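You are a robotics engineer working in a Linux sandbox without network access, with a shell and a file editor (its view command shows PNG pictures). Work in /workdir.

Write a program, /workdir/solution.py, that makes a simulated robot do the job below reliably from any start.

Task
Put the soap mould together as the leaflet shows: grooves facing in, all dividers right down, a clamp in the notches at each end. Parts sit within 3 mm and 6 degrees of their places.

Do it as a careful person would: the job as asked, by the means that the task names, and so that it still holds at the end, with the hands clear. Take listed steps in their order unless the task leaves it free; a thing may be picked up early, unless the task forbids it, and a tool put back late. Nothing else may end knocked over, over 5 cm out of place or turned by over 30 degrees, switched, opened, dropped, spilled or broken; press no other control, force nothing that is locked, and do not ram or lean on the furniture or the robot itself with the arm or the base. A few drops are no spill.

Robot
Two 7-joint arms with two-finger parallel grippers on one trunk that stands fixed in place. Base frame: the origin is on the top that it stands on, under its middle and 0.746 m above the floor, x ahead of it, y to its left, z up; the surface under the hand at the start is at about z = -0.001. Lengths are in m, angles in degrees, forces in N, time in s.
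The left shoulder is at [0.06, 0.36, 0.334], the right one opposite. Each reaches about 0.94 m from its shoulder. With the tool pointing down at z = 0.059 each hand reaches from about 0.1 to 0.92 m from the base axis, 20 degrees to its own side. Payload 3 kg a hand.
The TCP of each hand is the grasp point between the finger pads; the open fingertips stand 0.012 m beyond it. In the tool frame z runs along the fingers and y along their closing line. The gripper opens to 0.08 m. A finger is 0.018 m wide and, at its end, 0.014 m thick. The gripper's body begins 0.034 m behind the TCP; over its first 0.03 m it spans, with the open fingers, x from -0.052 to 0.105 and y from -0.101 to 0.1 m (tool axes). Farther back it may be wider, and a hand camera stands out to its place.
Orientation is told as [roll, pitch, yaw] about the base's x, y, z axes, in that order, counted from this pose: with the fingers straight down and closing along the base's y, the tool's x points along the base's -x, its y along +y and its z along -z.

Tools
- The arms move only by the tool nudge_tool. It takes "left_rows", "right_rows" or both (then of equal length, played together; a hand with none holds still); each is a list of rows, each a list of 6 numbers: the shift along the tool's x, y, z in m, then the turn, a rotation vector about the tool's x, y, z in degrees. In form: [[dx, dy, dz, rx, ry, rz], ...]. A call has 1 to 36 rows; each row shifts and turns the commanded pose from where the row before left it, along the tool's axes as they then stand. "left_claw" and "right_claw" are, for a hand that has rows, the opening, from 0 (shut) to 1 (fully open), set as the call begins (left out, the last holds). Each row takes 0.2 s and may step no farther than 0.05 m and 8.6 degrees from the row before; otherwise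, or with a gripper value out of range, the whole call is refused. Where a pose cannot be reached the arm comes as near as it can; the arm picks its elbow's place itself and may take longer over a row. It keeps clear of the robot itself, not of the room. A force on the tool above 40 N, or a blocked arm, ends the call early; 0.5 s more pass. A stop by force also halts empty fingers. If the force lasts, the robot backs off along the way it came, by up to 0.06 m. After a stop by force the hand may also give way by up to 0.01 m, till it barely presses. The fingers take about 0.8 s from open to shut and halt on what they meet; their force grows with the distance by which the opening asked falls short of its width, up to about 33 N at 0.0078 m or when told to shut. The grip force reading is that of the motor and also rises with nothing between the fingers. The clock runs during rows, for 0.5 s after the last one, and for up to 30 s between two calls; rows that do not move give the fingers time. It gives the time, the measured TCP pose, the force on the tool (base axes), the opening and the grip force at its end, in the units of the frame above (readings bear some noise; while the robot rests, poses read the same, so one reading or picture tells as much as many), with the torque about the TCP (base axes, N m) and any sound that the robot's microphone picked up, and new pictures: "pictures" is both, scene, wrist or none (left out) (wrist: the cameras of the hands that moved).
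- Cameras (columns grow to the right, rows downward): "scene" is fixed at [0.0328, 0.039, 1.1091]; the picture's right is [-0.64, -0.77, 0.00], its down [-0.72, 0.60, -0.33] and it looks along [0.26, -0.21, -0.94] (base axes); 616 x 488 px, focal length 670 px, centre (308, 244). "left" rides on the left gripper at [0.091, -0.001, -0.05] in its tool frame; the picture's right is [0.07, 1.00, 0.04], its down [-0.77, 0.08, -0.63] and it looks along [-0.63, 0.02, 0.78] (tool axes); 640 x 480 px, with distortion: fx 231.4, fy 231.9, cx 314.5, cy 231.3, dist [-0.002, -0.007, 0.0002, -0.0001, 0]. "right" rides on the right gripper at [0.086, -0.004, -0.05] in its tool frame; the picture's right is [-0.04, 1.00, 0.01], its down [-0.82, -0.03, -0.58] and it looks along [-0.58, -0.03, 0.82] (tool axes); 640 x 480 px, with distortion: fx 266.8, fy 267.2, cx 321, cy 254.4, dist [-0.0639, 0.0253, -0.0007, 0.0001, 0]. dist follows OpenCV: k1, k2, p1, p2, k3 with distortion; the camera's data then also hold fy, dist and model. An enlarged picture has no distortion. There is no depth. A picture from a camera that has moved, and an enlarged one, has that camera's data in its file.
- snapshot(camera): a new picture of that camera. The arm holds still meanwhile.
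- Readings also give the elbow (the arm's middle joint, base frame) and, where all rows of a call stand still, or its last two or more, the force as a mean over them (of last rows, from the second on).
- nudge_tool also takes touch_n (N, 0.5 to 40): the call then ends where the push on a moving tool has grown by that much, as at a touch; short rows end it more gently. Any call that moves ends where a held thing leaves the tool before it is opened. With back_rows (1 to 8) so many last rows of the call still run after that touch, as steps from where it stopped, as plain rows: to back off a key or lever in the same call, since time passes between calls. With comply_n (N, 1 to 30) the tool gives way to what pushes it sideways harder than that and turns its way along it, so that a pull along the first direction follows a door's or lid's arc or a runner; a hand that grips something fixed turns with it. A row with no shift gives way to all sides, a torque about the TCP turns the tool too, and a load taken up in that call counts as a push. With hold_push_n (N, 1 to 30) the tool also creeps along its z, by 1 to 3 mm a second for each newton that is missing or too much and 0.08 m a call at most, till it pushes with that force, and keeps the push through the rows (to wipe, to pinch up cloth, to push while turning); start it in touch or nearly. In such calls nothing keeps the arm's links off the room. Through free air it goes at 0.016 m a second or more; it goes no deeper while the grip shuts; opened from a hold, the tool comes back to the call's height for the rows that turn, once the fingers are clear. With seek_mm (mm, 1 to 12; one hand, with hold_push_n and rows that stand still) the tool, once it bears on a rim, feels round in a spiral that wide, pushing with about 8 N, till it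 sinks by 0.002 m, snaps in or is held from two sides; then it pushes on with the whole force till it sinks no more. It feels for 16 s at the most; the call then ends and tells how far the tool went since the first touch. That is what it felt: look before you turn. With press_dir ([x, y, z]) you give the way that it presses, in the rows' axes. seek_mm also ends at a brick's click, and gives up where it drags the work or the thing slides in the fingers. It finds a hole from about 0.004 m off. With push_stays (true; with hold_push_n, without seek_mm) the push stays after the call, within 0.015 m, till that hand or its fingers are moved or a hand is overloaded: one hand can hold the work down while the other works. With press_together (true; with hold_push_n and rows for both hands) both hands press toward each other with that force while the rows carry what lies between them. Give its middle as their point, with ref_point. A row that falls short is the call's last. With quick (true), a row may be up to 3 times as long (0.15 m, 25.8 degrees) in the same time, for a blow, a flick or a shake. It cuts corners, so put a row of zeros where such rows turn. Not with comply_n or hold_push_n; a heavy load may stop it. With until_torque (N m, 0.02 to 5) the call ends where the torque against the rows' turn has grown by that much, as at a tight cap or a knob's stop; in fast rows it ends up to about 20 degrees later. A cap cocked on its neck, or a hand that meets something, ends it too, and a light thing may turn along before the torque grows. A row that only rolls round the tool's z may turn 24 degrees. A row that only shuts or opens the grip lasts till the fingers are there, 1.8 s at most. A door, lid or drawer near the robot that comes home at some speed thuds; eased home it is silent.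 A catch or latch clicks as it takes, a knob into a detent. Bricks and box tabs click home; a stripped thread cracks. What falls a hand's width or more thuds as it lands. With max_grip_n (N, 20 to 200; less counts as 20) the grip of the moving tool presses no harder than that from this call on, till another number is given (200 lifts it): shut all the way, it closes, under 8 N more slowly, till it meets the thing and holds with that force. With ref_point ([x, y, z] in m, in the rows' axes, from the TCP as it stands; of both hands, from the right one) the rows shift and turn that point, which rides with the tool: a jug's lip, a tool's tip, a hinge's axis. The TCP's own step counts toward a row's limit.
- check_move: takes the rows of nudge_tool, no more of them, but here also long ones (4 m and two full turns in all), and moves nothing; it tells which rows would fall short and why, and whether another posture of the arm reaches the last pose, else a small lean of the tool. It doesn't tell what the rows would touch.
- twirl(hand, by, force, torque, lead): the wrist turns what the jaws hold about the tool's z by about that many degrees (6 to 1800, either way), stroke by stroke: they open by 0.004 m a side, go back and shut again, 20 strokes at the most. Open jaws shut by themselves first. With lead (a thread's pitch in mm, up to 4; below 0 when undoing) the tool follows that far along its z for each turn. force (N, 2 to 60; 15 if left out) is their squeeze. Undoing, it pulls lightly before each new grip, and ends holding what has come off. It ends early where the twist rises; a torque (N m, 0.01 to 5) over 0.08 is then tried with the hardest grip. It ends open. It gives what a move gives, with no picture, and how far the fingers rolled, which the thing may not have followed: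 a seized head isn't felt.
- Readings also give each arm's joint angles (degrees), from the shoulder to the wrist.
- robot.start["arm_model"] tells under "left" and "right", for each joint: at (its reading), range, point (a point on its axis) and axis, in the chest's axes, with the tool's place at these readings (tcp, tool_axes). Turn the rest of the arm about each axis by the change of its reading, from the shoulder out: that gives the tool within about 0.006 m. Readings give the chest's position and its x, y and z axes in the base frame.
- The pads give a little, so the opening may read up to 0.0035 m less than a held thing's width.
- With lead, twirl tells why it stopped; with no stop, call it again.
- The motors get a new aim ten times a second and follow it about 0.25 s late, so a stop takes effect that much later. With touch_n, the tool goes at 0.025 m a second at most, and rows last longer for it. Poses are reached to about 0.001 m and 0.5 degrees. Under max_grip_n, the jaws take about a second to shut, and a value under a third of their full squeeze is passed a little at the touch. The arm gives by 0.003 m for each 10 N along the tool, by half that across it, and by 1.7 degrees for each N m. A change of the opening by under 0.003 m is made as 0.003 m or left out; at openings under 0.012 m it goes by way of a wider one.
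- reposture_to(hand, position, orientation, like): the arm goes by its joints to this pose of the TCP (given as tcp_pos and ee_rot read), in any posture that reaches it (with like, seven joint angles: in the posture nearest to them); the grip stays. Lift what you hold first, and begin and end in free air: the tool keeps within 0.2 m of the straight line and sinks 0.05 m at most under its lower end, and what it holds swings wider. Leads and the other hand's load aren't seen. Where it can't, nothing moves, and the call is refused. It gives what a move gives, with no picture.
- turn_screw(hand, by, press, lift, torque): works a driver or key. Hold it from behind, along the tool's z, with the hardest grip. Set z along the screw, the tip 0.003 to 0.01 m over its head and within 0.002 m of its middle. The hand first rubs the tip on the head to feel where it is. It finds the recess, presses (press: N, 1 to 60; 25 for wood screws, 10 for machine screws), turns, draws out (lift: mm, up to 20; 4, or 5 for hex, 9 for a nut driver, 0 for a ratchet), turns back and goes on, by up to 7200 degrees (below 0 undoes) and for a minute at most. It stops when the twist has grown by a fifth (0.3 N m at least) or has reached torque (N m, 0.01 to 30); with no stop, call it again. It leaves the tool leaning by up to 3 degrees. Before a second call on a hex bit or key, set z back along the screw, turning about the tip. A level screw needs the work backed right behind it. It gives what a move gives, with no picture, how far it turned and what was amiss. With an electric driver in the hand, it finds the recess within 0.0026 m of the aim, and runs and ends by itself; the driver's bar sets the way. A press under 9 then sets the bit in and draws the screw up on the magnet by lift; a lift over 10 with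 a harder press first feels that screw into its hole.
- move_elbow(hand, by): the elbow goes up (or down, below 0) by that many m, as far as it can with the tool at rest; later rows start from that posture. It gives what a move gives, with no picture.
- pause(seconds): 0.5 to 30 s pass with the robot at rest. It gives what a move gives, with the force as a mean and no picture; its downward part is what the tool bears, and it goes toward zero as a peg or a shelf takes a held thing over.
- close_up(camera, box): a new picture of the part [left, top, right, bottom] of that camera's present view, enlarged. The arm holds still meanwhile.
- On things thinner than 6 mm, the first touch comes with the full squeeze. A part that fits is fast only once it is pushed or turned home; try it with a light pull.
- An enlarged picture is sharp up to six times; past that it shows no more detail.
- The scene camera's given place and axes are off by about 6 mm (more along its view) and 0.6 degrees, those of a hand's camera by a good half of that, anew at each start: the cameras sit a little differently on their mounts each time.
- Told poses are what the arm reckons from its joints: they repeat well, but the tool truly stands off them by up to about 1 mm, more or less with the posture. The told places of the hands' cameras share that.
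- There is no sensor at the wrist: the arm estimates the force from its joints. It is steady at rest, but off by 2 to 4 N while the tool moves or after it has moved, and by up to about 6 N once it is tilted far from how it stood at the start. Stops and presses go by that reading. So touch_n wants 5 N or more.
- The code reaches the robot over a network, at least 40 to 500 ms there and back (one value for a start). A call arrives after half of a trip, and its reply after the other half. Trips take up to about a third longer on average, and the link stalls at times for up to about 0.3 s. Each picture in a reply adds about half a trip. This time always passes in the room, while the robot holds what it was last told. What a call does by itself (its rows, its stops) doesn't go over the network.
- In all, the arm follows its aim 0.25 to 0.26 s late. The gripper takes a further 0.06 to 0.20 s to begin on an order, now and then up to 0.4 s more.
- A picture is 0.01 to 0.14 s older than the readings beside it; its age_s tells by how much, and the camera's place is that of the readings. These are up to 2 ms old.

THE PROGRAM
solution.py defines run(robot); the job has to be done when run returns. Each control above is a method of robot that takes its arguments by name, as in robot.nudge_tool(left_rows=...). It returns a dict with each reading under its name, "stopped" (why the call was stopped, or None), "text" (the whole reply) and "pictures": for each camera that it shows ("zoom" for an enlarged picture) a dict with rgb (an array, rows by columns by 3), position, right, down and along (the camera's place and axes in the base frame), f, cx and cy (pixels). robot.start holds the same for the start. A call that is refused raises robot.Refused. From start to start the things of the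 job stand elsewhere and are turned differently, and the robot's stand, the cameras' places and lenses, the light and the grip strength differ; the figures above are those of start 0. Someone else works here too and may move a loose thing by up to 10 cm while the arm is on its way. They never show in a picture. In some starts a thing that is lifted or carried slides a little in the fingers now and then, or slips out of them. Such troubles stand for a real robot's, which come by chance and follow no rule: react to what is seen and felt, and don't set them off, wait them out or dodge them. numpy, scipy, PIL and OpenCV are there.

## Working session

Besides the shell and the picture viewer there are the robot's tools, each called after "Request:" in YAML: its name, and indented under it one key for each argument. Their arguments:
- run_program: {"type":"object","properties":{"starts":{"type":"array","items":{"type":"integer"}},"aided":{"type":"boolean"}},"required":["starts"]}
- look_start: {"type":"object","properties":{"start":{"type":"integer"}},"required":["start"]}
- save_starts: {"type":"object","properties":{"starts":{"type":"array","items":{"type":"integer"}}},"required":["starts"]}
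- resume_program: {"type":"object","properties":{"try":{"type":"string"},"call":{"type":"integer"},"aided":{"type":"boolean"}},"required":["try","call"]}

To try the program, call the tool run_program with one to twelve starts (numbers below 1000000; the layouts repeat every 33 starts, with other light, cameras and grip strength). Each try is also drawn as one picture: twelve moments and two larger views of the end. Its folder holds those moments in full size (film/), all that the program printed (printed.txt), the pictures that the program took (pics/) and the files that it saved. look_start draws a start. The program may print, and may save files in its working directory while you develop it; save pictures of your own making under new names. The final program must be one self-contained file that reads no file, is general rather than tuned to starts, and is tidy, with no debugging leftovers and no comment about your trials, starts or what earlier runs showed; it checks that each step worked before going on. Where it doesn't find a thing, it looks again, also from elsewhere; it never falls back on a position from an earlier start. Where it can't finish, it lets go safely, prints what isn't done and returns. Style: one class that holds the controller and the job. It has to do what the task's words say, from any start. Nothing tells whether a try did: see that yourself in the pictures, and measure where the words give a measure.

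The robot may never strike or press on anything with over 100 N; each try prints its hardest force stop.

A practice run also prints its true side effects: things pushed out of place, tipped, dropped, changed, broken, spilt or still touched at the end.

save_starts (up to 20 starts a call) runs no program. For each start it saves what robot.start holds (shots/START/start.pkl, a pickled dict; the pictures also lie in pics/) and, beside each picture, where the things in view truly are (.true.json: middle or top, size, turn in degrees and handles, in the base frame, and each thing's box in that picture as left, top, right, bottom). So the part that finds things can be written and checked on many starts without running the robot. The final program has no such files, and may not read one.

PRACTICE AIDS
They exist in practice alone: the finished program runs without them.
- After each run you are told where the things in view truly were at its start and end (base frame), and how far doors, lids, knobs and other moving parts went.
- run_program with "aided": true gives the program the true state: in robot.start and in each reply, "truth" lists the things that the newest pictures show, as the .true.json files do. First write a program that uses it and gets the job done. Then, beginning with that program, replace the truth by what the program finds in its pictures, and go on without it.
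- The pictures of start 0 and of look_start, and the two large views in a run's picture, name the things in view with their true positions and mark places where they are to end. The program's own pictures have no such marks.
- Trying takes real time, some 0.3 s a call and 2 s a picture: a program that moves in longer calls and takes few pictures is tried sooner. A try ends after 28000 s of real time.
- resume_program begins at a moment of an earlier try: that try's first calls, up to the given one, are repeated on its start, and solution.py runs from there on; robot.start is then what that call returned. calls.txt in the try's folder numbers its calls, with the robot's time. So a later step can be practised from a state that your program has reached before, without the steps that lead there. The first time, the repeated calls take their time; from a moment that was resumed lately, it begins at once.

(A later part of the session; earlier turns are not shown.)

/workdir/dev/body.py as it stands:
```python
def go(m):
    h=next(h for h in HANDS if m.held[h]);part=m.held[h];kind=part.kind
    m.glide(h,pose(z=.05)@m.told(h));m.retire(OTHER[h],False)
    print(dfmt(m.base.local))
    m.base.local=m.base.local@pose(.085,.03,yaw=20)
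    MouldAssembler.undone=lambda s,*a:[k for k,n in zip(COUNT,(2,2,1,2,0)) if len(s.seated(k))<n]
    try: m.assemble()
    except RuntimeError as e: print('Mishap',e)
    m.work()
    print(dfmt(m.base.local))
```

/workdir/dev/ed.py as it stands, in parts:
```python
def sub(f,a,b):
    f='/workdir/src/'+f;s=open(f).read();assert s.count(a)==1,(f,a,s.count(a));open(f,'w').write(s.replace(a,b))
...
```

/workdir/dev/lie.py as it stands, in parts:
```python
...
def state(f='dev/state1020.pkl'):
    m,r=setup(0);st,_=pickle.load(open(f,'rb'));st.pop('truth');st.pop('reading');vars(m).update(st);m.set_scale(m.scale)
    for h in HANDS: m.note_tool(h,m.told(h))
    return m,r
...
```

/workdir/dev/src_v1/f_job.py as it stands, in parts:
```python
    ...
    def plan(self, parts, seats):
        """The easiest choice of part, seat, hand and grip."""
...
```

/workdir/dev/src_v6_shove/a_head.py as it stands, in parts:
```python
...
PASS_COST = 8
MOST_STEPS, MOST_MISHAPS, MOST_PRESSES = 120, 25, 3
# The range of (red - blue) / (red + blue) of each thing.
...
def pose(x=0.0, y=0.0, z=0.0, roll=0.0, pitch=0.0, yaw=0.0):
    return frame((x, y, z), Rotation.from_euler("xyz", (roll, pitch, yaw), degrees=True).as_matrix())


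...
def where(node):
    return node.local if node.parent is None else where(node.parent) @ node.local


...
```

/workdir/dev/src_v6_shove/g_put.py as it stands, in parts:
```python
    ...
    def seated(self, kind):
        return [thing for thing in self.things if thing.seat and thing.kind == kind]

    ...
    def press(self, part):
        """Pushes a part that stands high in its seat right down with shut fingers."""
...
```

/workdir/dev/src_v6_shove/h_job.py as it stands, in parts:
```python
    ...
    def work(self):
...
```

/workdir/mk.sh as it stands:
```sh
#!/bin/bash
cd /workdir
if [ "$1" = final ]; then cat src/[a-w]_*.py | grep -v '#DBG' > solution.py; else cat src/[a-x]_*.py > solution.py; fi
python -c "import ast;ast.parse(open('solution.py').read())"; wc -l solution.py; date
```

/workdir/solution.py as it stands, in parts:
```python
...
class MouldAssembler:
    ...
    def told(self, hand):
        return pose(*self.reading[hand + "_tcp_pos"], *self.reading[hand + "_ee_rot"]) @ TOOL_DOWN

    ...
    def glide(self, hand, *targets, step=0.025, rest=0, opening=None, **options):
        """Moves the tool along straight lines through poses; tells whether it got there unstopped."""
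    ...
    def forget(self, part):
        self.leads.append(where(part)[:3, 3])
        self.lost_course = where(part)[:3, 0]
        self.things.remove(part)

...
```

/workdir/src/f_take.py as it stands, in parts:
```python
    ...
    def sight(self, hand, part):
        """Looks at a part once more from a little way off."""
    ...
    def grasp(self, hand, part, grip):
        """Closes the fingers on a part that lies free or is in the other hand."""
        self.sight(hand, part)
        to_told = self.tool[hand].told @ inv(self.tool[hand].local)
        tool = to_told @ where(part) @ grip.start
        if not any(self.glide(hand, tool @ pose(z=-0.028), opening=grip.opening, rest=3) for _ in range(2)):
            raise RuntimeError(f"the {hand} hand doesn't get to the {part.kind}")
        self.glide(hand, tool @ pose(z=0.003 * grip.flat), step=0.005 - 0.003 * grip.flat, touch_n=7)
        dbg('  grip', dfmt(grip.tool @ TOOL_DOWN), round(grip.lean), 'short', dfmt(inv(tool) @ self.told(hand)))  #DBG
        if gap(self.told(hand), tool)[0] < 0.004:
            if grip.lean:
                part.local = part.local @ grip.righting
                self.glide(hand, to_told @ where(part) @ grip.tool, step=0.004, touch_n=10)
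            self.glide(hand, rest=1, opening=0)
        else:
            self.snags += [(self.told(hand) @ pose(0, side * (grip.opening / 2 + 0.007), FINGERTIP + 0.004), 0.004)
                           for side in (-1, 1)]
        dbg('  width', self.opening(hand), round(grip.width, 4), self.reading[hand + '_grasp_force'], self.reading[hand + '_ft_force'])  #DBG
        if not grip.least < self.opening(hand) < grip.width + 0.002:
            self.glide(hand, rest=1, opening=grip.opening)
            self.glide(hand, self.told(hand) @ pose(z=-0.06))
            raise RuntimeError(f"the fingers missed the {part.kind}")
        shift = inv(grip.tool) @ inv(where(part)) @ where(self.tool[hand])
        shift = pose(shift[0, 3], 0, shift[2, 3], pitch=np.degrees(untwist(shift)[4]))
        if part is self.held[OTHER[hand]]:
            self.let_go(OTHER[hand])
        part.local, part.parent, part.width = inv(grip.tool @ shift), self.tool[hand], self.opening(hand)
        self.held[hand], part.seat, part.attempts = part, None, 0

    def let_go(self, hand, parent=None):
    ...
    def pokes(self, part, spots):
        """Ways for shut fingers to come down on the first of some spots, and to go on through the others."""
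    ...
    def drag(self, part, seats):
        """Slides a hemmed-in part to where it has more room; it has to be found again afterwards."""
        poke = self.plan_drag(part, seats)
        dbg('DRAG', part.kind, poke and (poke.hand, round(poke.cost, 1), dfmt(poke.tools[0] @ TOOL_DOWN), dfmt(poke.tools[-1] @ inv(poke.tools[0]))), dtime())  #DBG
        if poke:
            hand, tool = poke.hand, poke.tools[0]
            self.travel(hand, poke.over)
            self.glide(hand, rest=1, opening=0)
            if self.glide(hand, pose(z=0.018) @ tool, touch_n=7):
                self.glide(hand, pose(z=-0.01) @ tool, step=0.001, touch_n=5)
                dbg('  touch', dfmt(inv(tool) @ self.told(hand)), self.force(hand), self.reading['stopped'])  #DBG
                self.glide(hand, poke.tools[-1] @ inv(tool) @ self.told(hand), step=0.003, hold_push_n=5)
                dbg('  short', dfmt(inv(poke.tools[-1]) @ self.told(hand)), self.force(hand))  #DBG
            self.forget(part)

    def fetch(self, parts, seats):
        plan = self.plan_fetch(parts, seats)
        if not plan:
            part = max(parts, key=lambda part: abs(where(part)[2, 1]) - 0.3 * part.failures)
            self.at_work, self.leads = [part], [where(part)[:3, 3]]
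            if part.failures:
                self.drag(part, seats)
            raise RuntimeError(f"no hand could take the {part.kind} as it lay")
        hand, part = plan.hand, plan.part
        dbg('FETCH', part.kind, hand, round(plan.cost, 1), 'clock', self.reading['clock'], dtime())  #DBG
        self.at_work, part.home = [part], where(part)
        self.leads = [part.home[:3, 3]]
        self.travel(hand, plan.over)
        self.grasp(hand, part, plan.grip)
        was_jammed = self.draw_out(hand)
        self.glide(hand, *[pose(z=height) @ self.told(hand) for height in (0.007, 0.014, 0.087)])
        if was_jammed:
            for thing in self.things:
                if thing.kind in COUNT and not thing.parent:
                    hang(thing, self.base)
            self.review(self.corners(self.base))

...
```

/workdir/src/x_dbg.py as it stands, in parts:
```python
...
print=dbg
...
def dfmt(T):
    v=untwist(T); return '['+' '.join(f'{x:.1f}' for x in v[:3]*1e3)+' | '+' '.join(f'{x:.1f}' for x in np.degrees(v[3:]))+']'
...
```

```bash
cd /workdir && grep -n -B6 -A12 "^!! 347" runs/051_start165/dbg.txt | cut -c1-200; ls runs/051_start165 | grep state | tr '\n' ' '; cat dev/topple.py; cat dev/res.py; cat dev/lie.py | head -30
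```

```text
108-update 29 6 base:44/400 long w:70/34 cross :45/252 end wa:65/64 cross :70/234 clamp:62/107 cross :64/240 clamp:66/215 long w:75/342
109-  choose end wall [58, 38]
110-found end wall 0.65 0.66 206.0 err[-0.1 0.3 -0.5 | -89.5 0.0 0.2]
111-update 30 6 base:52/580 long w:69/580 end wa:83/182 long d:57/48 long w:70/564 end wa:80/39
112-FETCH end wall right 26.5 clock 603.1 real 703 cpu 63 call 344
113-grasp 31 right end wall 0.83 38.0 [0.2 0.8 -0.6 | -0.6 0.0 -0.1]
114:!! 347 nudge_tool stopped in row 5 (right hand): the force on the tool passed its limit at 50 N (the readings are from after the stop); the commanded pose is now the measured one | []
115-Mishap: the right hand doesn't get to the end wall
116-    real 713 cpu 63 call 348
117-update 33 6 base:34/333 long w:80/20 cross :82/246 end wa:80/10 cross :77/250 clamp:61/110 cross :69/266 clamp:68/254 long w:74/216 end wa:69/209
118-  choose base [74, -9, 81, 6, -33, -161, 83, -297, 16, -56, -101]
119-update 34 6 base:49/640 long w:68/586 cross :73/6 end wa:86/182 long d:64/47 long w:70/597 end wa:84/76
120-FETCH end wall right 28.3 clock 666.1 real 766 cpu 69 call 376
121-grasp 35 right end wall 0.84 38.0 [0.1 0.6 -0.7 | -0.6 -0.0 -0.0]
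122-  grip [-52.4 -9.0 0.0 | 87.4 -25.1 -25.1] 0 short [0.7 0.6 2.6 | -0.1 -0.0 0.1]
123-  width 0.0402 0.041 41.7 [-0.1, -1.6, 0.9]
124-  pull 0.9 [ 0.2  0.9 -1.3]
125-HANDOVER end wall right [[6.0, -14.0, 11.0, 149.0, 68.0, 83.0, 1.0], [23.0, 4.0, 3.0, 123.0, 49.0, 79.0, -127.0]] real 792 cpu 71 call 383
126-grasp 36 left end wall 0.85 51.5 [0.3 -0.4 -0.4 | 0.9 0.1 -0.4]
d012_state171.pkl d032_state348.pkl 
MOST_MISHAPS=22
_fetch=MouldAssembler.fetch;DS.done=set();DS.save=False
def fetch(m,parts,seats):
    try: _fetch(m,parts,seats)
    except RuntimeError:
        DS.save=True;dsave(m,f'state{DS.calls}',[]);DS.save=False;raise
    h=next(h for h in HANDS if m.held[h]);part=m.held[h];kind=part.kind
    rng=np.random.default_rng(int(m.scale*1e7)+len(DS.done))
    if kind in DS.done or len(parts)>1+rng.integers(COUNT[kind]): return
    DS.done.add(kind);m.retire(OTHER[h],False)
    H=pose(*part.home[:3,3],yaw=heading(part.home))
    G=H@pose(rng.normal()*.008,rng.normal()*.01,rng.uniform(.05,.08),roll=rng.normal()*14,pitch=rng.normal()*5,yaw=rng.normal()*5)@inv(H)@part.home
    m.steer(h,G,step=.004,touch_n=7)
    m.let_go(h);m.forget(part)
    raise RuntimeError('TOPPLED '+kind)
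MouldAssembler.fetch=fetch
"""python dev/res.py PKLGLOB body.py : solution.py = debug build + embedded state + body (defines go(m))"""
import sys,glob,pickle,base64,zlib,subprocess
subprocess.run(['./mk.sh'])
st,P=pickle.load(open(glob.glob(sys.argv[1])[0],'rb'));st.pop('truth',None)
b=base64.b85encode(zlib.compress(pickle.dumps(st))).decode()
open('solution.py','a').write(f'''
import base64,zlib
STATE={b!r}
def truth_of(m,names,h='right'):
    return [(np.round(np.array(x['centre'])*1e3).tolist(),x['yaw'],x['tilt']) for x in m.robot.snapshot(camera=h)['truth'] if x['name'] in names]
def run(robot):
    DS.file=open('dbg.txt','w')
    r=Spy(robot);r.start=dict(robot.start,pictures={{h:r.snapshot(camera=h)['pictures'][h] for h in HANDS}})
    m=DS.m=MouldAssembler(r);st=pickle.loads(zlib.decompress(base64.b85decode(STATE)));st.pop('reading')
    vars(m).update(st);m.set_scale(m.scale)
    for h in HANDS: m.note_tool(h,m.told(h))
    try: go(m)
    except Exception: print(traceback.format_exc()[-1500:])
    print('END',dtime())
'''+open(sys.argv[2]).read())
import sys
sys.argv=sys.argv[:1]+[a for a in sys.argv[1:]]
_name=__name__;__name__='x'
exec(open('dev/fake.py').read());__name__=_name
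def state(f='dev/state1020.pkl'):
    m,r=setup(0);st,_=pickle.load(open(f,'rb'));st.pop('truth');st.pop('reading');vars(m).update(st);m.set_scale(m.scale)
    for h in HANDS: m.note_tool(h,m.told(h))
    return m,r
if __name__=='__main__':
    m,r=state();part=[t for t in m.things if t.kind=='end wall' and not t.seat][0]
    print(m.table,m.scale,m.corners(part)[:,2].round(4))
    for cost,*style in m.grip_styles(part,False):
        rows=[]
        for g in m.grips(part.kind,*style,True):
            tool=where(part)@g.start
            if tool[2,2]>-.55: continue
            f,rest=m.hand_room(tool,g.opening,part);rows.append((min(f+.0025,rest-.002),f,rest,dfmt(g.tool)))
        rows.sort(reverse=True)
        print(style,[(round(f*1e3,1),round(x*1e3,1),d) for _,f,x,d in rows[:4]])
    print(len(list(m.free_grips(part,False))))
    p=m.plan_fetch([part],m.free_seats(part.kind));print(p and (p.cost,p.hand,dfmt(p.grip.tool),dfmt(where(part)@p.grip.tool@TOOL_DOWN)))
```

View /workdir/runs/051_start178/film.png

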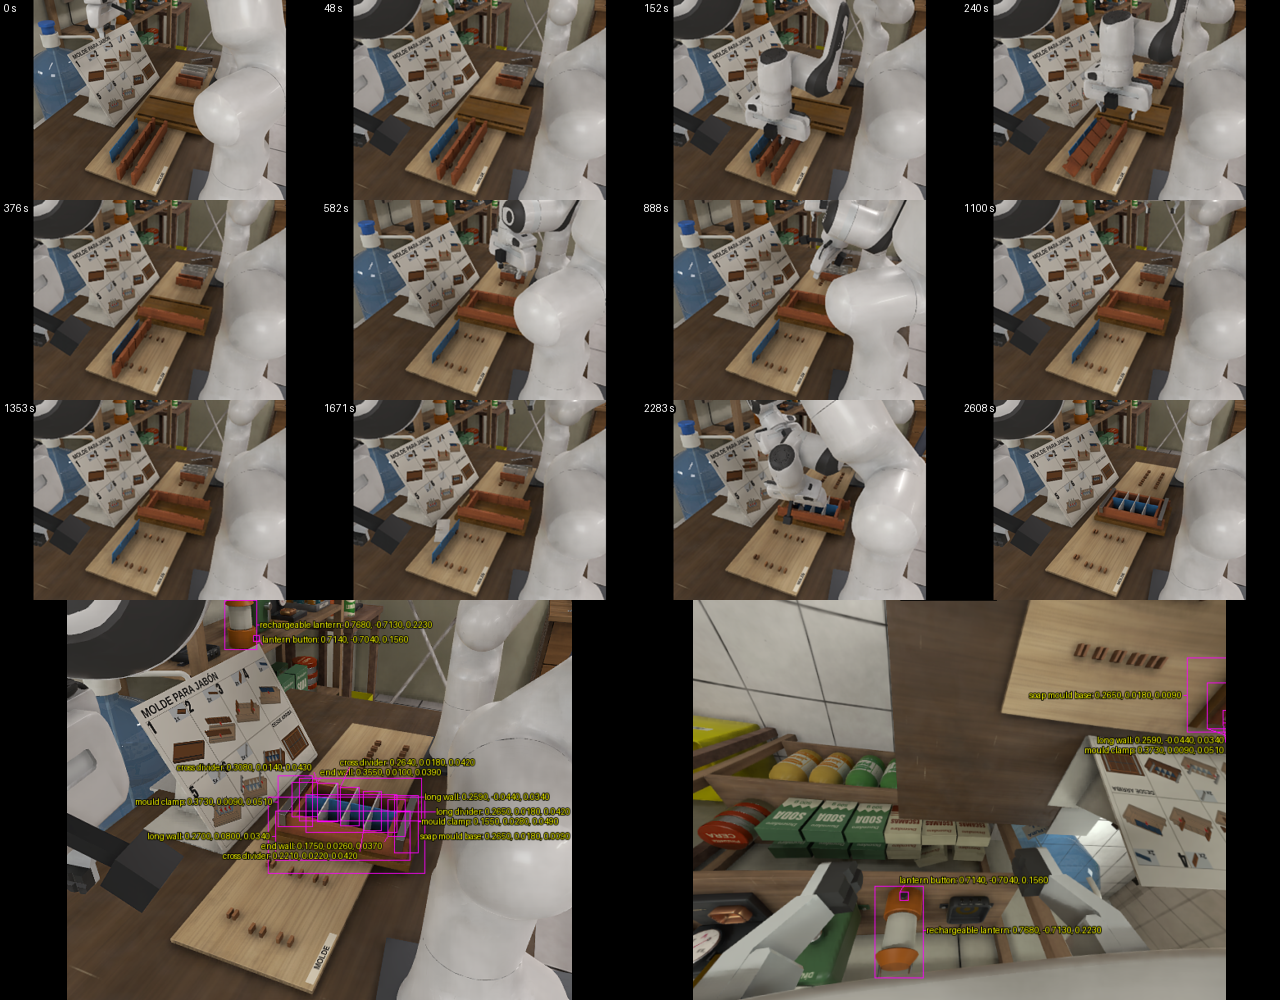

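```bash
cd /workdir && export OPENBLAS_NUM_THREADS=1 && ./mk.sh >/dev/null && cat > /tmp/a.py <<'E'
__name__='y'
exec(open('dev/lie.py').read())
for f in ['runs/051_start178/d033_state363.pkl','runs/051_start165/d032_state348.pkl']:
    m,r=state(f)
    part=m.at_work[0]
    print(f,m.table,m.scale)
    for t in m.things:
        if norm(where(t)[:3,3]-where(part)[:3,3])<0.15: print(t.kind,t is part,dfmt(inv(where(part))@where(t)),where(t)[:3,3].round(4))
E
python /tmp/a.py
```

```text
runs/051_start178/d033_state363.pkl -0.011655790118686645 0.9222115611812451
cross divider False [-3.5 16.2 4.5 | 5.2 -0.1 0.5] [ 0.24 -0.29  0.02]
cross divider False [-3.8 49.2 4.5 | -0.6 5.7 -179.4] [ 0.23 -0.32  0.02]
cross divider False [-4.5 82.4 4.2 | -0.1 6.5 -179.5] [ 0.23 -0.35  0.02]
clamp False [-6.7 134.5 -7.3 | -0.2 0.0 -163.8] [ 0.22 -0.4   0.01]
end wall True [0.0 0.0 -0.0 | -0.0 0.0 0.0] [ 0.23 -0.27  0.02]
runs/051_start165/d032_state348.pkl -0.002131760285584941 0.9755814544092236
cross divider False [12.8 -8.8 30.9 | 5.7 125.7 -123.2] [ 0.28 -0.35  0.04]
cross divider False [9.9 -9.2 60.2 | 5.6 128.8 -120.0] [ 0.28 -0.38  0.04]
cross divider False [6.7 -9.0 95.1 | 5.6 128.7 -120.1] [ 0.28 -0.41  0.04]
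end wall True [-0.0 0.0 0.0 | -0.0 0.0 -0.0] [ 0.3  -0.32  0.03]
```

```bash
cd /workdir && grep -n "failures" src/*.py | cut -c1-190; cat dev/ed.py; cat src/g_put.py
```

```text
src/e_find.py:137:                thing = link(place, kind=kind, slack=slack((4, 2, 2), (3, 1, 1)), seat=None, failures=0, presses=0)
src/f_take.py:60:                cost = max(0, 0.02 - room) / 0.003 + height / 0.003 + 3 * seat.failures * self.random.random()
src/f_take.py:99:                              + part.failures * (1 + 3 * self.random.random()))
src/f_take.py:114:                cost = PASS_COST + grip.cost + max(0, 0.045 - apart) / 0.003 + part.failures * self.random.random()
src/f_take.py:268:            part = max(parts, key=lambda part: abs(where(part)[2, 1]) - 0.3 * part.failures)
src/f_take.py:270:            if part.failures:
src/g_put.py:16:                self.seats.append(Record(key=object(), kind=kind, ways=ways, failures=0,
src/h_job.py:103:            self.fetch([part for part in loose if self.on_base(part) and part.failures < 4] or loose, seats)
src/h_job.py:162:                    each.failures += 1
def sub(f,a,b):
    f='/workdir/src/'+f;s=open(f).read();assert s.count(a)==1,(f,a,s.count(a));open(f,'w').write(s.replace(a,b))
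def rep(f,name,text):
    """replace method `name` by text"""
    import re
    f='/workdir/src/'+f;s=open(f).read();a=s.index(f'    def {name}(')
    g=re.search(r'\n\n(    def |    @|    # ---|\ndef )',s[a:]);b=a+g.start()+1 if g else len(s.rstrip('\n'))+1
    open(f,'w').write(s[:a]+text.lstrip('\n')+s[b+(not text):])
    # ---------------------------------------------------------------- putting parts in

    def lay_out_seats(self):
        """The places of the parts on the base, with the heights above them at which the way gets narrow."""
        for kind, foot, narrows, spots in (
                ("long wall", -SLOT_DEPTH, [SLOT_DEPTH], [(0, -SLOT_Y, 0), (0, SLOT_Y, 180)]),
                ("end wall", 0, [RIM], [(-END_X, 0, -90), (END_X, 0, 90)]),
                ("long divider", 0, [RIM], [(0, 0, 0)]),
                ("cross divider", 0, [RIM, SLIT], [(x, 0, 90) for x in (-CROSS_X, 0, CROSS_X)]),
                ("clamp", RIM - NOTCH_DEPTH - CLAMP_LEG, [CLAMP_LEG, NOTCH_DEPTH],
                 [(-CLAMP_X, 0, 90), (CLAMP_X, 0, 90)])):
            height = DESIGN["base"][0][2] / 2 + foot + DESIGN[kind][0][2] / 2
            for x, y, yaw in spots:
                place = pose(*np.array([x, y, height]) * self.scale * MM, yaw=yaw)
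                ways = [place] if "wall" in kind else [place, place @ pose(yaw=180)]
                self.seats.append(Record(key=object(), kind=kind, ways=ways, failures=0,
                                         narrows=np.array(narrows) * self.scale * MM))

    def seated(self, kind):
        return [thing for thing in self.things if thing.seat and thing.kind == kind]

    def mould(self):
        return [self.base] + [thing for thing in self.things if thing.seat]

    def mould_fits(self, least=0.35):
        """Whether the last pictures showed the base and the parts in it where they are taken to be."""
        return sum(thing.seen * (thing.quality - least) for thing in self.mould()) >= 0

    def free_seats(self, kind):
        taken = [thing.seat for thing in self.seated(kind)]
        return [seat for seat in self.seats if seat.kind == kind and seat not in taken]

    def offsets(self, part, goal):
        """Where the two lower corners of a part are from where they should end, in the goal's axes."""
        corners = grid((-1, 1), [0], [-1]) * self.shapes[part.kind].half
        return carry(inv(goal) @ where(part), corners) - corners

    def note_seat(self, part):
        """Notes the seat whose last narrow a free part has passed, if any, and how high its two ends still are."""
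        part.seat = None
        for seat in self.free_seats(part.kind):
            for way in seat.ways:
                off = self.offsets(part, where(self.base) @ way)
                if (abs(off[:, :2]).max() < 0.003 and abs(off[:, 2]).max() < seat.narrows[-1] - 0.0008
                        and gap(where(part), where(self.base) @ way)[1] < 6):
                    part.seat, part.way, part.high = seat, way, off[:, 2]
        hang(part, self.base if part.seat else None)

    def aim(self, kind, way, deep):
        """The part's final pose, going by where the mouths of its grooves and slits really are."""
        ideal = where(self.base) @ way
        if kind == "long wall":
            return ideal

        def mouth(mate, height):
            spot = carry(inv(mate.way), way[:3, 3]) * (1, 0, 0) + (0, 0, height * self.shapes[mate.kind].half[2])
            return carry(inv(ideal) @ where(mate), spot)

        mates = self.seated("end wall" if kind == "long divider" else "long wall")
        first, second = sorted((mouth(mate, 1) for mate in mates), key=lambda spot: spot[0])
        middle = (first + second) / 2
        if deep and kind == "cross divider":
            middle = 0.3 * middle + 0.7 * mouth(self.seated("long divider")[0], 0.5)
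        DS.span = ((second - first) * 1e3).round(1).tolist(), (middle * 1e3).round(1).tolist()  #DBG
        return ideal @ pose(*middle[:2], yaw=np.degrees(np.arctan2(*(second - first)[1::-1])))

    def regain(self, part):
        """Finds a held part anew, wherever along its length the fingers are and however it has swung in them."""
        pictures = [self.shoot(hand, [self.box_around(hand, self.corners(part), 0.07)])[0] for hand in HANDS]
        for picture in pictures:
            self.analyse(picture)
        dsave(self, 'regain', pictures)  #DBG
        half, gripped = self.shapes[part.kind].half[0] + 0.005, inv(part.local)[0, 3]
        swings = np.array([pose(pitch=pitch) @ pose(z=z * MM) for pitch, z in grid(range(-45, 46), range(-6, 18, 2))])
        slides = np.array([pose(gripped + x) for x in np.arange(-half, half, 0.003)])
        places = ((where(part.parent) @ swings @ part.local)[:, None] @ slides).reshape(-1, 4, 4)
        places = np.vstack([places, [where(part) @ pose(roll=roll) for roll in range(-45, 46, 3)]])
        self.choose(pictures, [part], [where(part), *self.rank(part.kind, places, pictures)[:6]])

    def measure(self, part):
        """Fits a part and the mould, in pictures of both the part's ends from both hands."""
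        half, others = self.shapes[part.kind].half, self.mould()
        for thing in others:
            thing.slack = slack((0.5, 0.5, 0.2), (1, 0.15, 0.3))
        self.base.slack = slack((1, 1, 0.3), (0.15, 0.15, 0.4))
        part.slack = slack((3, 0.7, 3), (0.8, 4, 0.5))
        for attempt in range(3):
            before = self.corners(part)
            ends = [carry(where(part), grid([0.8 * sign, sign], [0], (-1, 0.5)) * half) for sign in (-1, 1)]
            pictures = [picture for hand in HANDS
                        for picture in self.shoot(hand, [self.box_around(hand, end, 0.02) for end in ends])]
            was = part.local  #DBG
            self.fit(pictures, others + [part])
            dbg('   m', dsave(self, 'm', pictures), ' '.join(f'{t.quality * 100:.0f}' for t in others + [part]), 'inhand', dfmt(inv(was) @ part.local), 'miss', dfmt(DS.miss), 'F', [self.reading[h + '_ft_force'] for h in HANDS if self.held[h]], (self.reading['stopped'] or '')[:17])  #DBG
            if not self.mould_fits():
                raise RuntimeError("the mould is not where it was")
            if part.quality < 0.55 and not attempt and part in self.held.values():
                self.regain(part)
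            elif part.quality > 0.45 and abs(self.corners(part) - before).max() < 0.006:
                return
        raise RuntimeError(f"the {part.kind} is not to be made out")

    def steer(self, hand, *places, **options):
        """Moves the hand so that the held part goes through these poses."""
        to_tool = inv(self.held[hand].local) @ inv(self.tool[hand].local) @ self.told(hand)
        return self.glide(hand, *[place @ to_tool for place in places], **options)

    def entry(self, kind, end, lead, hook):
        """Poses about a narrow that lower one end into it, draw that end against its wall and lower the other."""
        corner = self.shapes[kind].half * (end, 0, -1)
        return [frame(corner + np.array([end * shift, 0, height]) * MM)
                @ pose(pitch=np.degrees(slant * MM / 2 / corner[0])) @ frame(-corner)
                for shift, height, slant in ((-hook, 4, lead), (-hook, 2, lead), (-hook, -2.5, lead),
                                             (0.7 * hook, -2.5, lead), (0.7 * hook, -2.5, 0), (0, -3.5, 0))]

    def watch(self, hand, spots, bearing, beside):
        """Brings a hand's camera to the side of the other hand's work."""
        if not any(self.take_vantage(hand, spots, bearing, 35, far, beside, blind)
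                   for blind, far in grid((0.2, 0.5), (0.21, 0.26, 0.3, 0.35))):
            raise RuntimeError(f"the {hand} hand finds no place to watch from")

    def insert(self, hand, plan):
        """Brings the held part over its seat, leads it through each narrow, takes it down and lets it go."""
        part, seat, way = self.held[hand], plan.seat, plan.way
        self.at_work = [part, seat]
        self.travel(hand, plan.postures[1])
        mouth = where(self.base) @ way @ pose(z=seat.narrows[0])
        spots = carry(mouth, grid((-1, 1), [0], (-1, 0, 1)) * self.shapes[part.kind].half)
        self.watch(OTHER[hand], spots, heading(mouth) + 90, plan.postures)
        self.steer(hand, mouth @ pose(z=0.025), step=0.005, touch_n=7)
        self.measure(part)
        if not self.plan_seat(hand, part, inv(part.local), [seat]):
            raise RuntimeError(f"the {part.kind} has shifted in the fingers")
        for deep, level in enumerate(seat.narrows):
            lead, hook = (2, 0) if deep else ENTRY[part.kind]
            level = max(level, self.release_height(part, where(self.base) @ way @ inv(part.local))[0] + 0.0035)
            for attempt in range(8):
                miss = self.random.normal(size=2) * 0.08 * attempt * MM
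                path = [pose(*miss, level) @ place for place in self.entry(part.kind, (1, -1)[attempt % 2], lead, hook)]
                self.steer(hand, self.aim(part.kind, way, deep) @ path[0], step=0.003, touch_n=10)
                self.measure(part)
                goal = self.aim(part.kind, way, deep)
                dbg('over', deep, ((self.offsets(part, goal @ path[0])) * 1e3).round(1).tolist(), DS.span)  #DBG
                self.steer(hand, *[goal @ place for place in path[1:] for _ in range(2)], step=0.0015, touch_n=12)
                self.measure(part)
                off = self.offsets(part, self.aim(part.kind, way, deep))
                dbg('IN  ', deep, attempt, ((off - [0, 0, level]) * 1e3).round(1).tolist(), DS.span)  #DBG
                if off[:, 2].max() < level - 0.0015 and abs(off[:, :2]).max() < 0.002:
                    break
            else:
                raise RuntimeError(f"the {part.kind} doesn't go in")
        for _ in range(4):
            goal = self.aim(part.kind, way, True)
            height = self.release_height(part, goal @ inv(part.local))[0]
            if self.offsets(part, goal)[:, 2].max() < height + 0.0012:
                break
            self.steer(hand, goal @ pose(z=height), step=0.003, touch_n=10, rest=2)
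            self.measure(part)
            dbg('DOWN', round(height * 1e3, 1), (self.offsets(part, self.aim(part.kind, way, True)) * 1e3).round(1).tolist())  #DBG
        self.let_go(hand, self.base)
        self.measure(part)
        self.note_seat(part)
        dbg('SEAT', bool(part.seat), (self.offsets(part, where(self.base) @ way) * 1e3).round(1).tolist())  #DBG
        if not part.seat:
            raise RuntimeError(f"the {part.kind} has not stayed in its place")

    def press(self, part):
        """Pushes a part that stands high in its seat right down with shut fingers."""
        half = self.shapes[part.kind].half
        spot = where(self.base) @ part.way @ pose(0.45 * half[0] * np.sign(part.high[1] - part.high[0]), 0, half[2])
        poke = min(self.pokes(part, [spot], 45), key=lambda poke: poke.cost, default=None)
        if not poke:
            raise RuntimeError(f"no hand can press the {part.kind} down")
        hand, tool = poke.hand, poke.tools[0]
        dbg('PRESS', part.kind, hand, part.high.round(4), dtime())  #DBG
        self.travel(hand, poke.over)
        self.glide(hand, pose(z=part.high.max() + 0.008) @ tool, opening=0, rest=3)
        self.glide(hand, pose(z=-0.003) @ tool, step=0.002, touch_n=5 + 5 * part.presses)
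        self.glide(hand, pose(z=0.08) @ tool)
        self.glide(hand, rest=1, opening=FULL_OPENING)
```

```bash
cd /workdir && export OPENBLAS_NUM_THREADS=1 && sed -n 130,142p src/e_find.py && cat > /tmp/e.py <<'E'
exec(open('dev/ed.py').read())
sub('g_put.py','self.pokes(part, [spot], 45)','self.pokes(part, [spot])')
sub('e_find.py','''seat=None, failures=0, presses=0)''','''seat=None,
                             failures=0, misses=0, presses=0)''')
sub('f_take.py','''        if not any(self.glide(hand, tool @ pose(z=-0.028), opening=grip.opening, rest=3) for _ in range(2)):
''','''        if not any(self.glide(hand, tool @ pose(z=-0.028), opening=grip.opening, rest=2, touch_n=12) for _ in range(2)):
''')
sub('f_take.py','''            self.glide(hand, self.told(hand) @ pose(z=-0.06))
            raise RuntimeError(f"the fingers missed''','''            self.glide(hand, self.told(hand) @ pose(z=-0.06))
            raise RuntimeError(f"the fingers missed''')
sub('f_take.py','''        self.sight(hand, part)
        to_told''','''        self.sight(hand, part)
        part.misses += 1
        to_told''')
sub('f_take.py','''        self.held[hand], part.seat, part.attempts = part, None, 0
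''','''        self.held[hand], part.seat, part.attempts, part.misses = part, None, 0, 0
''')
sub('f_take.py','''to where it has more room; it has to be found again afterwards."""''','''to where it has more room, if it can; it has to be found again afterwards."""''')
sub('f_take.py','''            self.forget(part)

    def fetch''','''            self.forget(part)
        return bool(poke)

    def fetch''')
sub('f_take.py','''        if not plan:
            part = max(parts, key=lambda part: abs(where(part)[2, 1]) - 0.3 * part.failures)
            self.at_work, self.leads = [part], [where(part)[:3, 3]]
            if part.failures:
                self.drag(part, seats)
            raise RuntimeError(f"no hand could take the {part.kind} as it lay")
        hand, part = plan.hand, plan.part
''','''        part = plan.part if plan else max(parts, key=lambda part: abs(where(part)[2, 1]) - 0.3 * part.failures)
        self.at_work, self.leads, part.home = [part], [where(part)[:3, 3]], where(part)
        hemmed_in = part.misses >= MOST_MISSES if plan else part.failures
        if (hemmed_in and self.drag(part, seats)) or not plan:
            raise RuntimeError(f"no hand could take the {part.kind} as it lay")
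        hand = plan.hand
''')
sub('f_take.py','''        self.at_work, part.home = [part], where(part)
        self.leads = [part.home[:3, 3]]
''','')
sub('a_head.py','MOST_STEPS, MOST_MISHAPS, MOST_PRESSES = 120, 25, 3','MOST_STEPS, MOST_MISHAPS, MOST_MISSES, MOST_PRESSES = 120, 30, 3, 3')
E
python /tmp/e.py && cat > dev/arity.py <<'E'
"""Static check of solution.py: call signatures, unknown self attributes, unused names, line lengths."""
import ast,inspect,sys,re,builtins
src=open('solution.py').read();ns={};exec(src,ns);C=ns['MouldAssembler'];tree=ast.parse(src)
assigned={n.attr for n in ast.walk(tree) if isinstance(n,ast.Attribute) and isinstance(n.ctx,ast.Store)}
for n in ast.walk(tree):
    if isinstance(n,ast.Attribute) and isinstance(n.value,ast.Name) and n.value.id=='self' and not hasattr(C,n.attr) and n.attr not in assigned: print('unknown',n.lineno,n.attr)
    if isinstance(n,ast.Call):
        f=None;pre=[]
        if isinstance(n.func,ast.Name) and inspect.isfunction(ns.get(n.func.id)): f=ns[n.func.id]
        if isinstance(n.func,ast.Attribute) and isinstance(n.func.value,ast.Name) and n.func.value.id=='self' and hasattr(C,n.func.attr):
            f=getattr(C,n.func.attr);pre=[] if isinstance(C.__dict__[n.func.attr],staticmethod) else [0]
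        if f and not any(isinstance(a,ast.Starred) for a in n.args) and all(k.arg for k in n.keywords):
            try: inspect.signature(f).bind(*pre,*n.args,**{k.arg:0 for k in n.keywords})
            except TypeError as e: print('arity',n.lineno,f.__name__,e)
for name in list(C.__dict__)+list(ns):
    if not name.startswith('__') and len(re.findall(r'\b'+name+r'\b',src))<2 and name!='run': print('unused',name)
known={n.id for n in ast.walk(tree) if isinstance(n,ast.Name) and isinstance(n.ctx,ast.Store)}|{n.arg for n in ast.walk(tree) if isinstance(n,ast.arg)}|{n.name for n in ast.walk(tree) if isinstance(n,(ast.FunctionDef,ast.ExceptHandler))}|set(ns)|set(dir(builtins))
print('undefined',{n.id for n in ast.walk(tree) if isinstance(n,ast.Name)}-known)
print('long',[i+1 for i,l in enumerate(src.split('\n')) if len(l)>120],'leftovers',re.findall(r'dbg|DS\.|dsave|truth',src))
E
./mk.sh final && python dev/arity.py; diff <(cat dev/solution_v5.py) solution.py
```

```text
        for thing in self.things:
            distance = box_distance(lines, where(thing), self.shapes[thing.kind].half)
            lines = lines[distance.max(1) > 0.002]
        found = []
        for kind, count in wanted.items():
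            seats = [where(self.base) @ seat.ways[0] for seat in self.free_seats(kind)]
            for place in [*self.guesses(kind, lines, pictures, upright)[:count + 5], *seats] if count else ():
                thing = link(place, kind=kind, slack=slack((4, 2, 2), (3, 1, 1)), seat=None, failures=0, presses=0)
                self.fit(pictures, [thing], cameras=False)
                thing.merit = min(thing.quality, 0.1 + self.rate(kind, thing.local[None], pictures, 150)[0])
                found.append(thing)
        wanted = dict(wanted)
        for thing in sorted(found, key=lambda thing: -thing.merit):
1697 solution.py
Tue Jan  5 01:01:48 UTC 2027
undefined set()
long [] leftovers []
72c72
< MOST_STEPS, MOST_MISHAPS, MOST_PRESSES = 120, 25, 3
---
> MOST_STEPS, MOST_MISHAPS, MOST_MISSES, MOST_PRESSES = 120, 30, 3, 3
955c955,956
<                 thing = link(place, kind=kind, slack=slack((4, 2, 2), (3, 1, 1)), seat=None, failures=0, presses=0)
---
>                 thing = link(place, kind=kind, slack=slack((4, 2, 2), (3, 1, 1)), seat=None,
>                              failures=0, misses=0, presses=0)
1195a1197
>         part.misses += 1
1198c1200
<         if not any(self.glide(hand, tool @ pose(z=-0.028), opening=grip.opening, rest=3) for _ in range(2)):
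---
>         if not any(self.glide(hand, tool @ pose(z=-0.028), opening=grip.opening, rest=2, touch_n=12) for _ in range(2)):
1218c1220
<         self.held[hand], part.seat, part.attempts = part, None, 0
---
>         self.held[hand], part.seat, part.attempts, part.misses = part, None, 0, 0
1254a1257,1298
>     def pokes(self, part, spots):
>         """Ways for shut fingers to come down on the first of some spots, and to go on through the others."""
>         for hand, yaw, tilt in itertools.product(HANDS, range(0, 360, 45), (0, -20, 20)):
>             tools = np.array(spots) @ pose(yaw=yaw, pitch=tilt) @ pose(z=FINGERTIP) @ TOOL_DOWN
>             fingers, rest = self.hand_room(tools, 0, part)
>             reach = rest.min() > 0.008 and self.reach(hand, tools[0], 0.08)
>             if reach:
>                 yield Record(cost=reach.cost + abs(tilt) / 4, hand=hand, tools=tools, over=reach.high,
>                              room=fingers.min())
> 
>     def plan_drag(self, part, seats):
>         """A way for shut fingers to drag a part by its top to where it can be gripped, if there is one."""
>         place, half = where(part), self.shapes[part.kind].half
>         core = half * grid(np.linspace(-1, 1, 15), [0], (-0.9, 0, 0.9))
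>         tops = carry(place, np.copysign(half, place[2, :3]) * grid((0, -0.5, 0.5), [1], [abs(place[2, 2]) > 0.7]))
>         for distance, bearing in grid((0.03, 0.05, 0.075), self.random.permutation(range(0, 360, 45))):
>             shifts = frame(np.linspace(0, distance, 46)[:, None] * pose(yaw=heading(place) + bearing)[:3, 0])
>             room = self.room_around(carry(shifts @ place, core), [part]).min(1)
>             hang(part, None, shifts[-1] @ place)
>             frees = room.min() >= min(0, room[0]) and self.plan_fetch([part], seats)
>             hang(part, None, place)
>             options = frees and [(poke.cost - min(poke.room / MM, 4) + 3 * (i > 0) + 2 * self.random.random(), poke)
>                                  for i, top in enumerate(tops)
>                                  for poke in self.pokes(part, shifts[::15] @ pose(*top, yaw=heading(place)))
>                                  if poke.room > 0]
>             if options:
>                 return min(options, key=lambda option: option[0])[1]
>         return None
> 
>     def drag(self, part, seats):
>         """Slides a hemmed-in part to where it has more room, if it can; it has to be found again afterwards."""
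>         poke = self.plan_drag(part, seats)
>         if poke:
>             hand, tool = poke.hand, poke.tools[0]
>             self.travel(hand, poke.over)
>             self.glide(hand, rest=1, opening=0)
>             if self.glide(hand, pose(z=0.018) @ tool, touch_n=7):
>                 self.glide(hand, pose(z=-0.01) @ tool, step=0.001, touch_n=5)
>                 self.glide(hand, poke.tools[-1] @ inv(tool) @ self.told(hand), step=0.003, hold_push_n=5)
>             self.forget(part)
>         return bool(poke)
> 
1257,1262c1301,1306
<         if not plan:
<             self.leads = [where(self.random.choice(parts))[:3, 3]]
<             raise RuntimeError(f"no hand can take a {seats[0].kind}")
<         hand, part = plan.hand, plan.part
<         self.at_work, part.home = [part], where(part)
<         self.leads = [part.home[:3, 3]]
---
>         part = plan.part if plan else max(parts, key=lambda part: abs(where(part)[2, 1]) - 0.3 * part.failures)
>         self.at_work, self.leads, part.home = [part], [where(part)[:3, 3]], where(part)
>         hemmed_in = part.misses >= MOST_MISSES if plan else part.failures
>         if (hemmed_in and self.drag(part, seats)) or not plan:
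>             raise RuntimeError(f"no hand could take the {part.kind} as it lay")
>         hand = plan.hand
1468c1512
<         half, options = self.shapes[part.kind].half, []
---
>         half = self.shapes[part.kind].half
1470,1475c1514,1515
<         for hand, yaw, tilt in itertools.product(HANDS, range(0, 360, 45), (0, -20, 20)):
<             tool = spot @ pose(yaw=yaw, pitch=tilt) @ pose(z=FINGERTIP) @ TOOL_DOWN
<             reach = self.hand_room(tool, 0, part)[1] > 0.008 and self.reach(hand, tool, 0.08)
<             if reach:
<                 options.append((reach.cost + abs(tilt) / 4, hand, tool, reach))
<         if not options:
---
>         poke = min(self.pokes(part, [spot]), key=lambda poke: poke.cost, default=None)
>         if not poke:
1477,1478c1517,1518
<         _, hand, tool, reach = min(options, key=lambda option: option[0])
<         self.travel(hand, reach.high)
---
>         hand, tool = poke.hand, poke.tools[0]
>         self.travel(hand, poke.over)
1585c1625
<             self.fetch([part for part in loose if self.on_base(part)] or loose, seats)
---
>             self.fetch([part for part in loose if self.on_base(part) and part.failures < 4] or loose, seats)
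```

```bash
cd /workdir && cat > /tmp/body.py <<'E'
def go(m):
    global MOST_MISHAPS
    MOST_MISHAPS=10;DS.save=False
    for t in m.things: t.misses=0
    m.at_work[0].misses=3;kind=m.at_work[0].kind
    undone=m.undone
    m.undone=lambda *a:[k for k in undone(*a) if k==kind]
    m.work()
    part=m.seated(kind)[0];part.presses=1
    m.press(part);print('pressed',m.reading['stopped'])
E
python dev/res.py 'runs/051_start168/d023_state243.pkl' /tmp/body.py
```

```text
1794 solution.py
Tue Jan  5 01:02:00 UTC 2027
```

Request:
resume_program:
  try: "051_start168"
  call: 243
  aided: true

```text
start 168: the program ran to its end; ended at 587 s after 141 calls; force stops 1, the hardest at 41 N; side effects: none; picture: runs/052_start168/film.png
truly, at the start (base frame, m): soap mould base middle [0.34, 0.16, 0.014], turned -98.0 degrees; long wall middle [0.412, 0.44, 0.028], turned 79.0 degrees; end wall middle [0.29, -0.025, 0.024], turned -11.0 degrees; mould clamp middle [0.271, -0.215, 0.017], turned 74.0 degrees; long wall middle [0.365, 0.45, 0.028], turned -101.0 degrees; end wall middle [0.282, -0.063, 0.024], turned 169.0 degrees; long divider middle [0.465, 0.42, 0.029], turned -101.0 degrees; cross divider middle [0.275, -0.098, 0.029], turned -11.0 degrees; cross divider middle [0.268, -0.133, 0.029], turned -11.0 degrees; cross divider middle [0.262, -0.167, 0.029], turned -11.0 degrees; mould leaflet middle [0.581, 0.1, 0.126], turned -101.0 degrees; carboy pump middle [0.966, -0.028, 0.255], slid to -0.0 (shut 0.0, open 0.03); lantern button middle [0.744, -0.444, 0.159], slid to -0.0 (shut 0.0, open 0.005); rechargeable lantern middle [0.785, -0.483, 0.229], turned -133.0 degrees; mould parts board middle [0.354, 0.145, 0.004],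 turned -101.0 degrees
truly, at the end (base frame, m): soap mould base middle [0.34, 0.16, 0.014], turned -98.0 degrees; long wall middle [0.276, 0.17, 0.04], turned -98.0 degrees; end wall middle [0.29, -0.025, 0.024], turned -11.0 degrees; mould clamp middle [0.271, -0.215, 0.017], turned 74.0 degrees; long wall middle [0.405, 0.15, 0.04], turned 82.0 degrees; end wall middle [0.282, -0.063, 0.024], turned 169.0 degrees; mould clamp middle [0.21, -0.242, 0.012], turned -116.0 degrees; long divider middle [0.46, 0.408, 0.029], turned -101.0 degrees; cross divider middle [0.275, -0.098, 0.029], turned -11.0 degrees; cross divider middle [0.268, -0.133, 0.029], turned -11.0 degrees; cross divider middle [0.262, -0.167, 0.029], turned -11.0 degrees; mould parts board middle [0.354, 0.145, 0.004], turned -101.0 degrees; mould leaflet middle [0.581, 0.1, 0.126], turned -101.0 degrees; emergency lamp crank middle [0.722, -0.703, 0.181], turned to 0.0 degrees (shut 0.0, open 360.0)
truly, parts that move: carboy pump slides from 0 (shut) to 30 (open) mm: -0 at the start, -0 to -0 on the way, -0 at the end; lantern button slides from 0 (shut) to 5 (open) mm: -0 at the start, -0 to -0 on the way, -0 at the end; emergency lamp crank turns from 0 (shut) to 360 (open) degrees: 0 at the start, 0 to 0 on the way, 0 at the end
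```

```bash
cd /workdir && grep -vE "^   m |^over|^IN|^DOWN|choose" runs/052_start168/dbg.txt | cut -c1-170; python dev/res.py 'runs/051_start178/d041_state449.pkl' /tmp/body.py
```

```text
update 1 6 base:78/400 long w:68/130 long w:68/782 long d:75/433
update 2 6 base:80/954 long w:81/645 end wa:82/117 end wa:90/11 cross :70/2 long w:72/126 long d:62/38
DRAG long wall ('left', np.float64(0.0), '[434.0 435.6 36.0 | -0.0 -0.0 -100.7]', '[5.6 29.5 0.0 | 0.0 0.0 0.0]') real 318 cpu 5 call 29
  touch [-0.2 0.7 -5.6 | 0.0 0.0 0.1] [-0.6  1.  -0.2] stopped in row 15 (left hand): the force on the tool changed by as much as was asked; the commanded pose now lies o
  short [-1.2 -0.7 -3.7 | 0.2 -0.1 0.0] [-2.1 -3.8  5.6]
Mishap: no hand could take the long wall as it lay
    real 334 cpu 5 call 34
update 3 6 base:74/399 long w:66/120 long d:72/455
found long wall 0.72 0.72 773.5 err[-0.4 0.1 -0.8 | 100.9 -0.2 -0.3]
update 4 6 base:77/954 long w:79/648 end wa:79/118 end wa:86/24 cross :72/2 cross :82/8 long d:77/32 long w:79/160
FETCH long wall left 30.8 clock 460.1 real 376 cpu 9 call 62
grasp 5 left long wall 0.83 131.5 [0.2 0.3 -0.0 | 0.2 -0.1 -0.0]
  grip [80.0 7.9 -0.0 | 20.5 116.4 116.4] 0 short [0.0 -1.2 1.3 | -0.3 0.2 0.1]
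  width 0.0484 0.0485 23.0 [-0.3, 0.4, 1.4]
  pull 1.4 [-1.   0.8 -0.3]
HANDOVER long wall left [[33.0, -12.0, 5.0, 138.0, 61.0, 35.0, -161.0], [15.0, -17.0, -2.0, 131.0, 45.0, 89.0, -33.0]] real 395 cpu 11 call 69
grasp 6 right long wall 0.69 159.0 [0.2 -0.8 0.2 | 1.1 0.3 0.1]
  grip [-24.2 0.0 17.2 | 0.0 0.0 0.0] 0 short [-0.4 -0.4 0.1 | -0.3 0.2 0.0]
  width 0.0117 0.0116 22.8 [-2.8, -0.3, 1.1]
!! REFUSED reposture_to it found no way there; nothing moved
    right [8.0, -10.0, 53.0, 145.0, 8.0, 75.0, -123.0] -> [-26.0, 17.0, 99.0, 139.0, -17.0, 73.0, -197.0] other [28.0, -23.0, 2.0, 141.0, 53.0, 45.0, -156.0] [ 0.182 -0.0
!! REFUSED reposture_to it found no way there; nothing moved
    right [-4.0, 3.0, 71.0, 142.0, -3.0, 74.0, -161.0] -> [-26.0, 17.0, 99.0, 139.0, -17.0, 73.0, -197.0] other [28.0, -23.0, 2.0, 141.0, 53.0, 45.0, -156.0] [ 0.182 -0.0
SEAT True [[-0.3, 0.2, -0.0], [-0.3, 0.3, -0.0]]
update 12 6 base:69/601 long w:80/666 end wa:79/148 end wa:87/20 cross :87/4 long d:65/66 long w:78/575
base None; leaflet None; long wall [-0.5 -0.7 -0.3 | -0.2 -0.0 -0.0]; end wall None; end wall None; cross divider None; cross divider None; cross divider None; clamp None
PRESS long wall left [-0.0003 -0.0003] real 523 cpu 17 call 136
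pressed None
END real 531 cpu 17 call 141
1794 solution.py
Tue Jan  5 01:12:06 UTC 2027
```

Request:
resume_program:
  try: "051_start178"
  call: 449
  aided: true

```text
start 178: the program ran to its end; ended at 1865 s after 469 calls; force stops 0; side effects: none; picture: runs/053_start178/film.png
truly, at the start (base frame, m): soap mould base middle [0.266, 0.016, 0.009], turned -5.0 degrees; long wall middle [0.339, 0.232, 0.024], turned 82.0 degrees; end wall middle [0.247, -0.217, 0.02], turned -8.0 degrees; mould clamp middle [0.222, -0.405, 0.014], turned 98.0 degrees; long wall middle [0.294, 0.238, 0.024], turned -98.0 degrees; end wall middle [0.241, -0.253, 0.02], turned 172.0 degrees; mould clamp middle [0.214, -0.509, 0.009], turned 131.0 degrees; long divider middle [0.39, 0.215, 0.025], turned -98.0 degrees; cross divider middle [0.237, -0.288, 0.025], turned -8.0 degrees; cross divider middle [0.232, -0.32, 0.025], turned -8.0 degrees; cross divider middle [0.227, -0.353, 0.025], turned -8.0 degrees; mould leaflet middle [0.528, -0.087, 0.124], turned -99.0 degrees; carboy pump middle [0.911, -0.187, 0.253], slid to -0.0 (shut 0.0, open 0.03); mould parts board middle [0.298, -0.052, 0.002], turned -98.0 degrees
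truly, at the end (base frame, m): soap mould base middle [0.265, 0.017, 0.009], turned -5.0 degrees; long wall middle [0.26, -0.045, 0.034], turned -5.0 degrees; end wall middle [0.355, 0.01, 0.039], turned 85.0 degrees; mould clamp middle [0.221, -0.405, 0.014], turned 98.0 degrees; long wall middle [0.271, 0.079, 0.034], turned 175.0 degrees; end wall middle [0.223, -0.269, 0.02], turned 172.0 degrees; mould clamp middle [0.214, -0.509, 0.009], turned 131.0 degrees; long divider middle [0.384, 0.217, 0.025], turned -98.0 degrees; cross divider middle [0.237, -0.287, 0.025], turned -8.0 degrees; cross divider middle [0.231, -0.32, 0.025], turned -8.0 degrees; cross divider middle [0.227, -0.353, 0.025], turned -8.0 degrees; mould parts board middle [0.297, -0.052, 0.002], turned -98.0 degrees; mould leaflet middle [0.528, -0.087, 0.124], turned -99.0 degrees
truly, parts that move: carboy pump slides from 0 (shut) to 30 (open) mm: -0 at the start, -0 to -0 on the way, -0 at the end; lantern button slides from 0 (shut) to 5 (open) mm: -0 at the start, -0 to -0 on the way, -0 at the end
```

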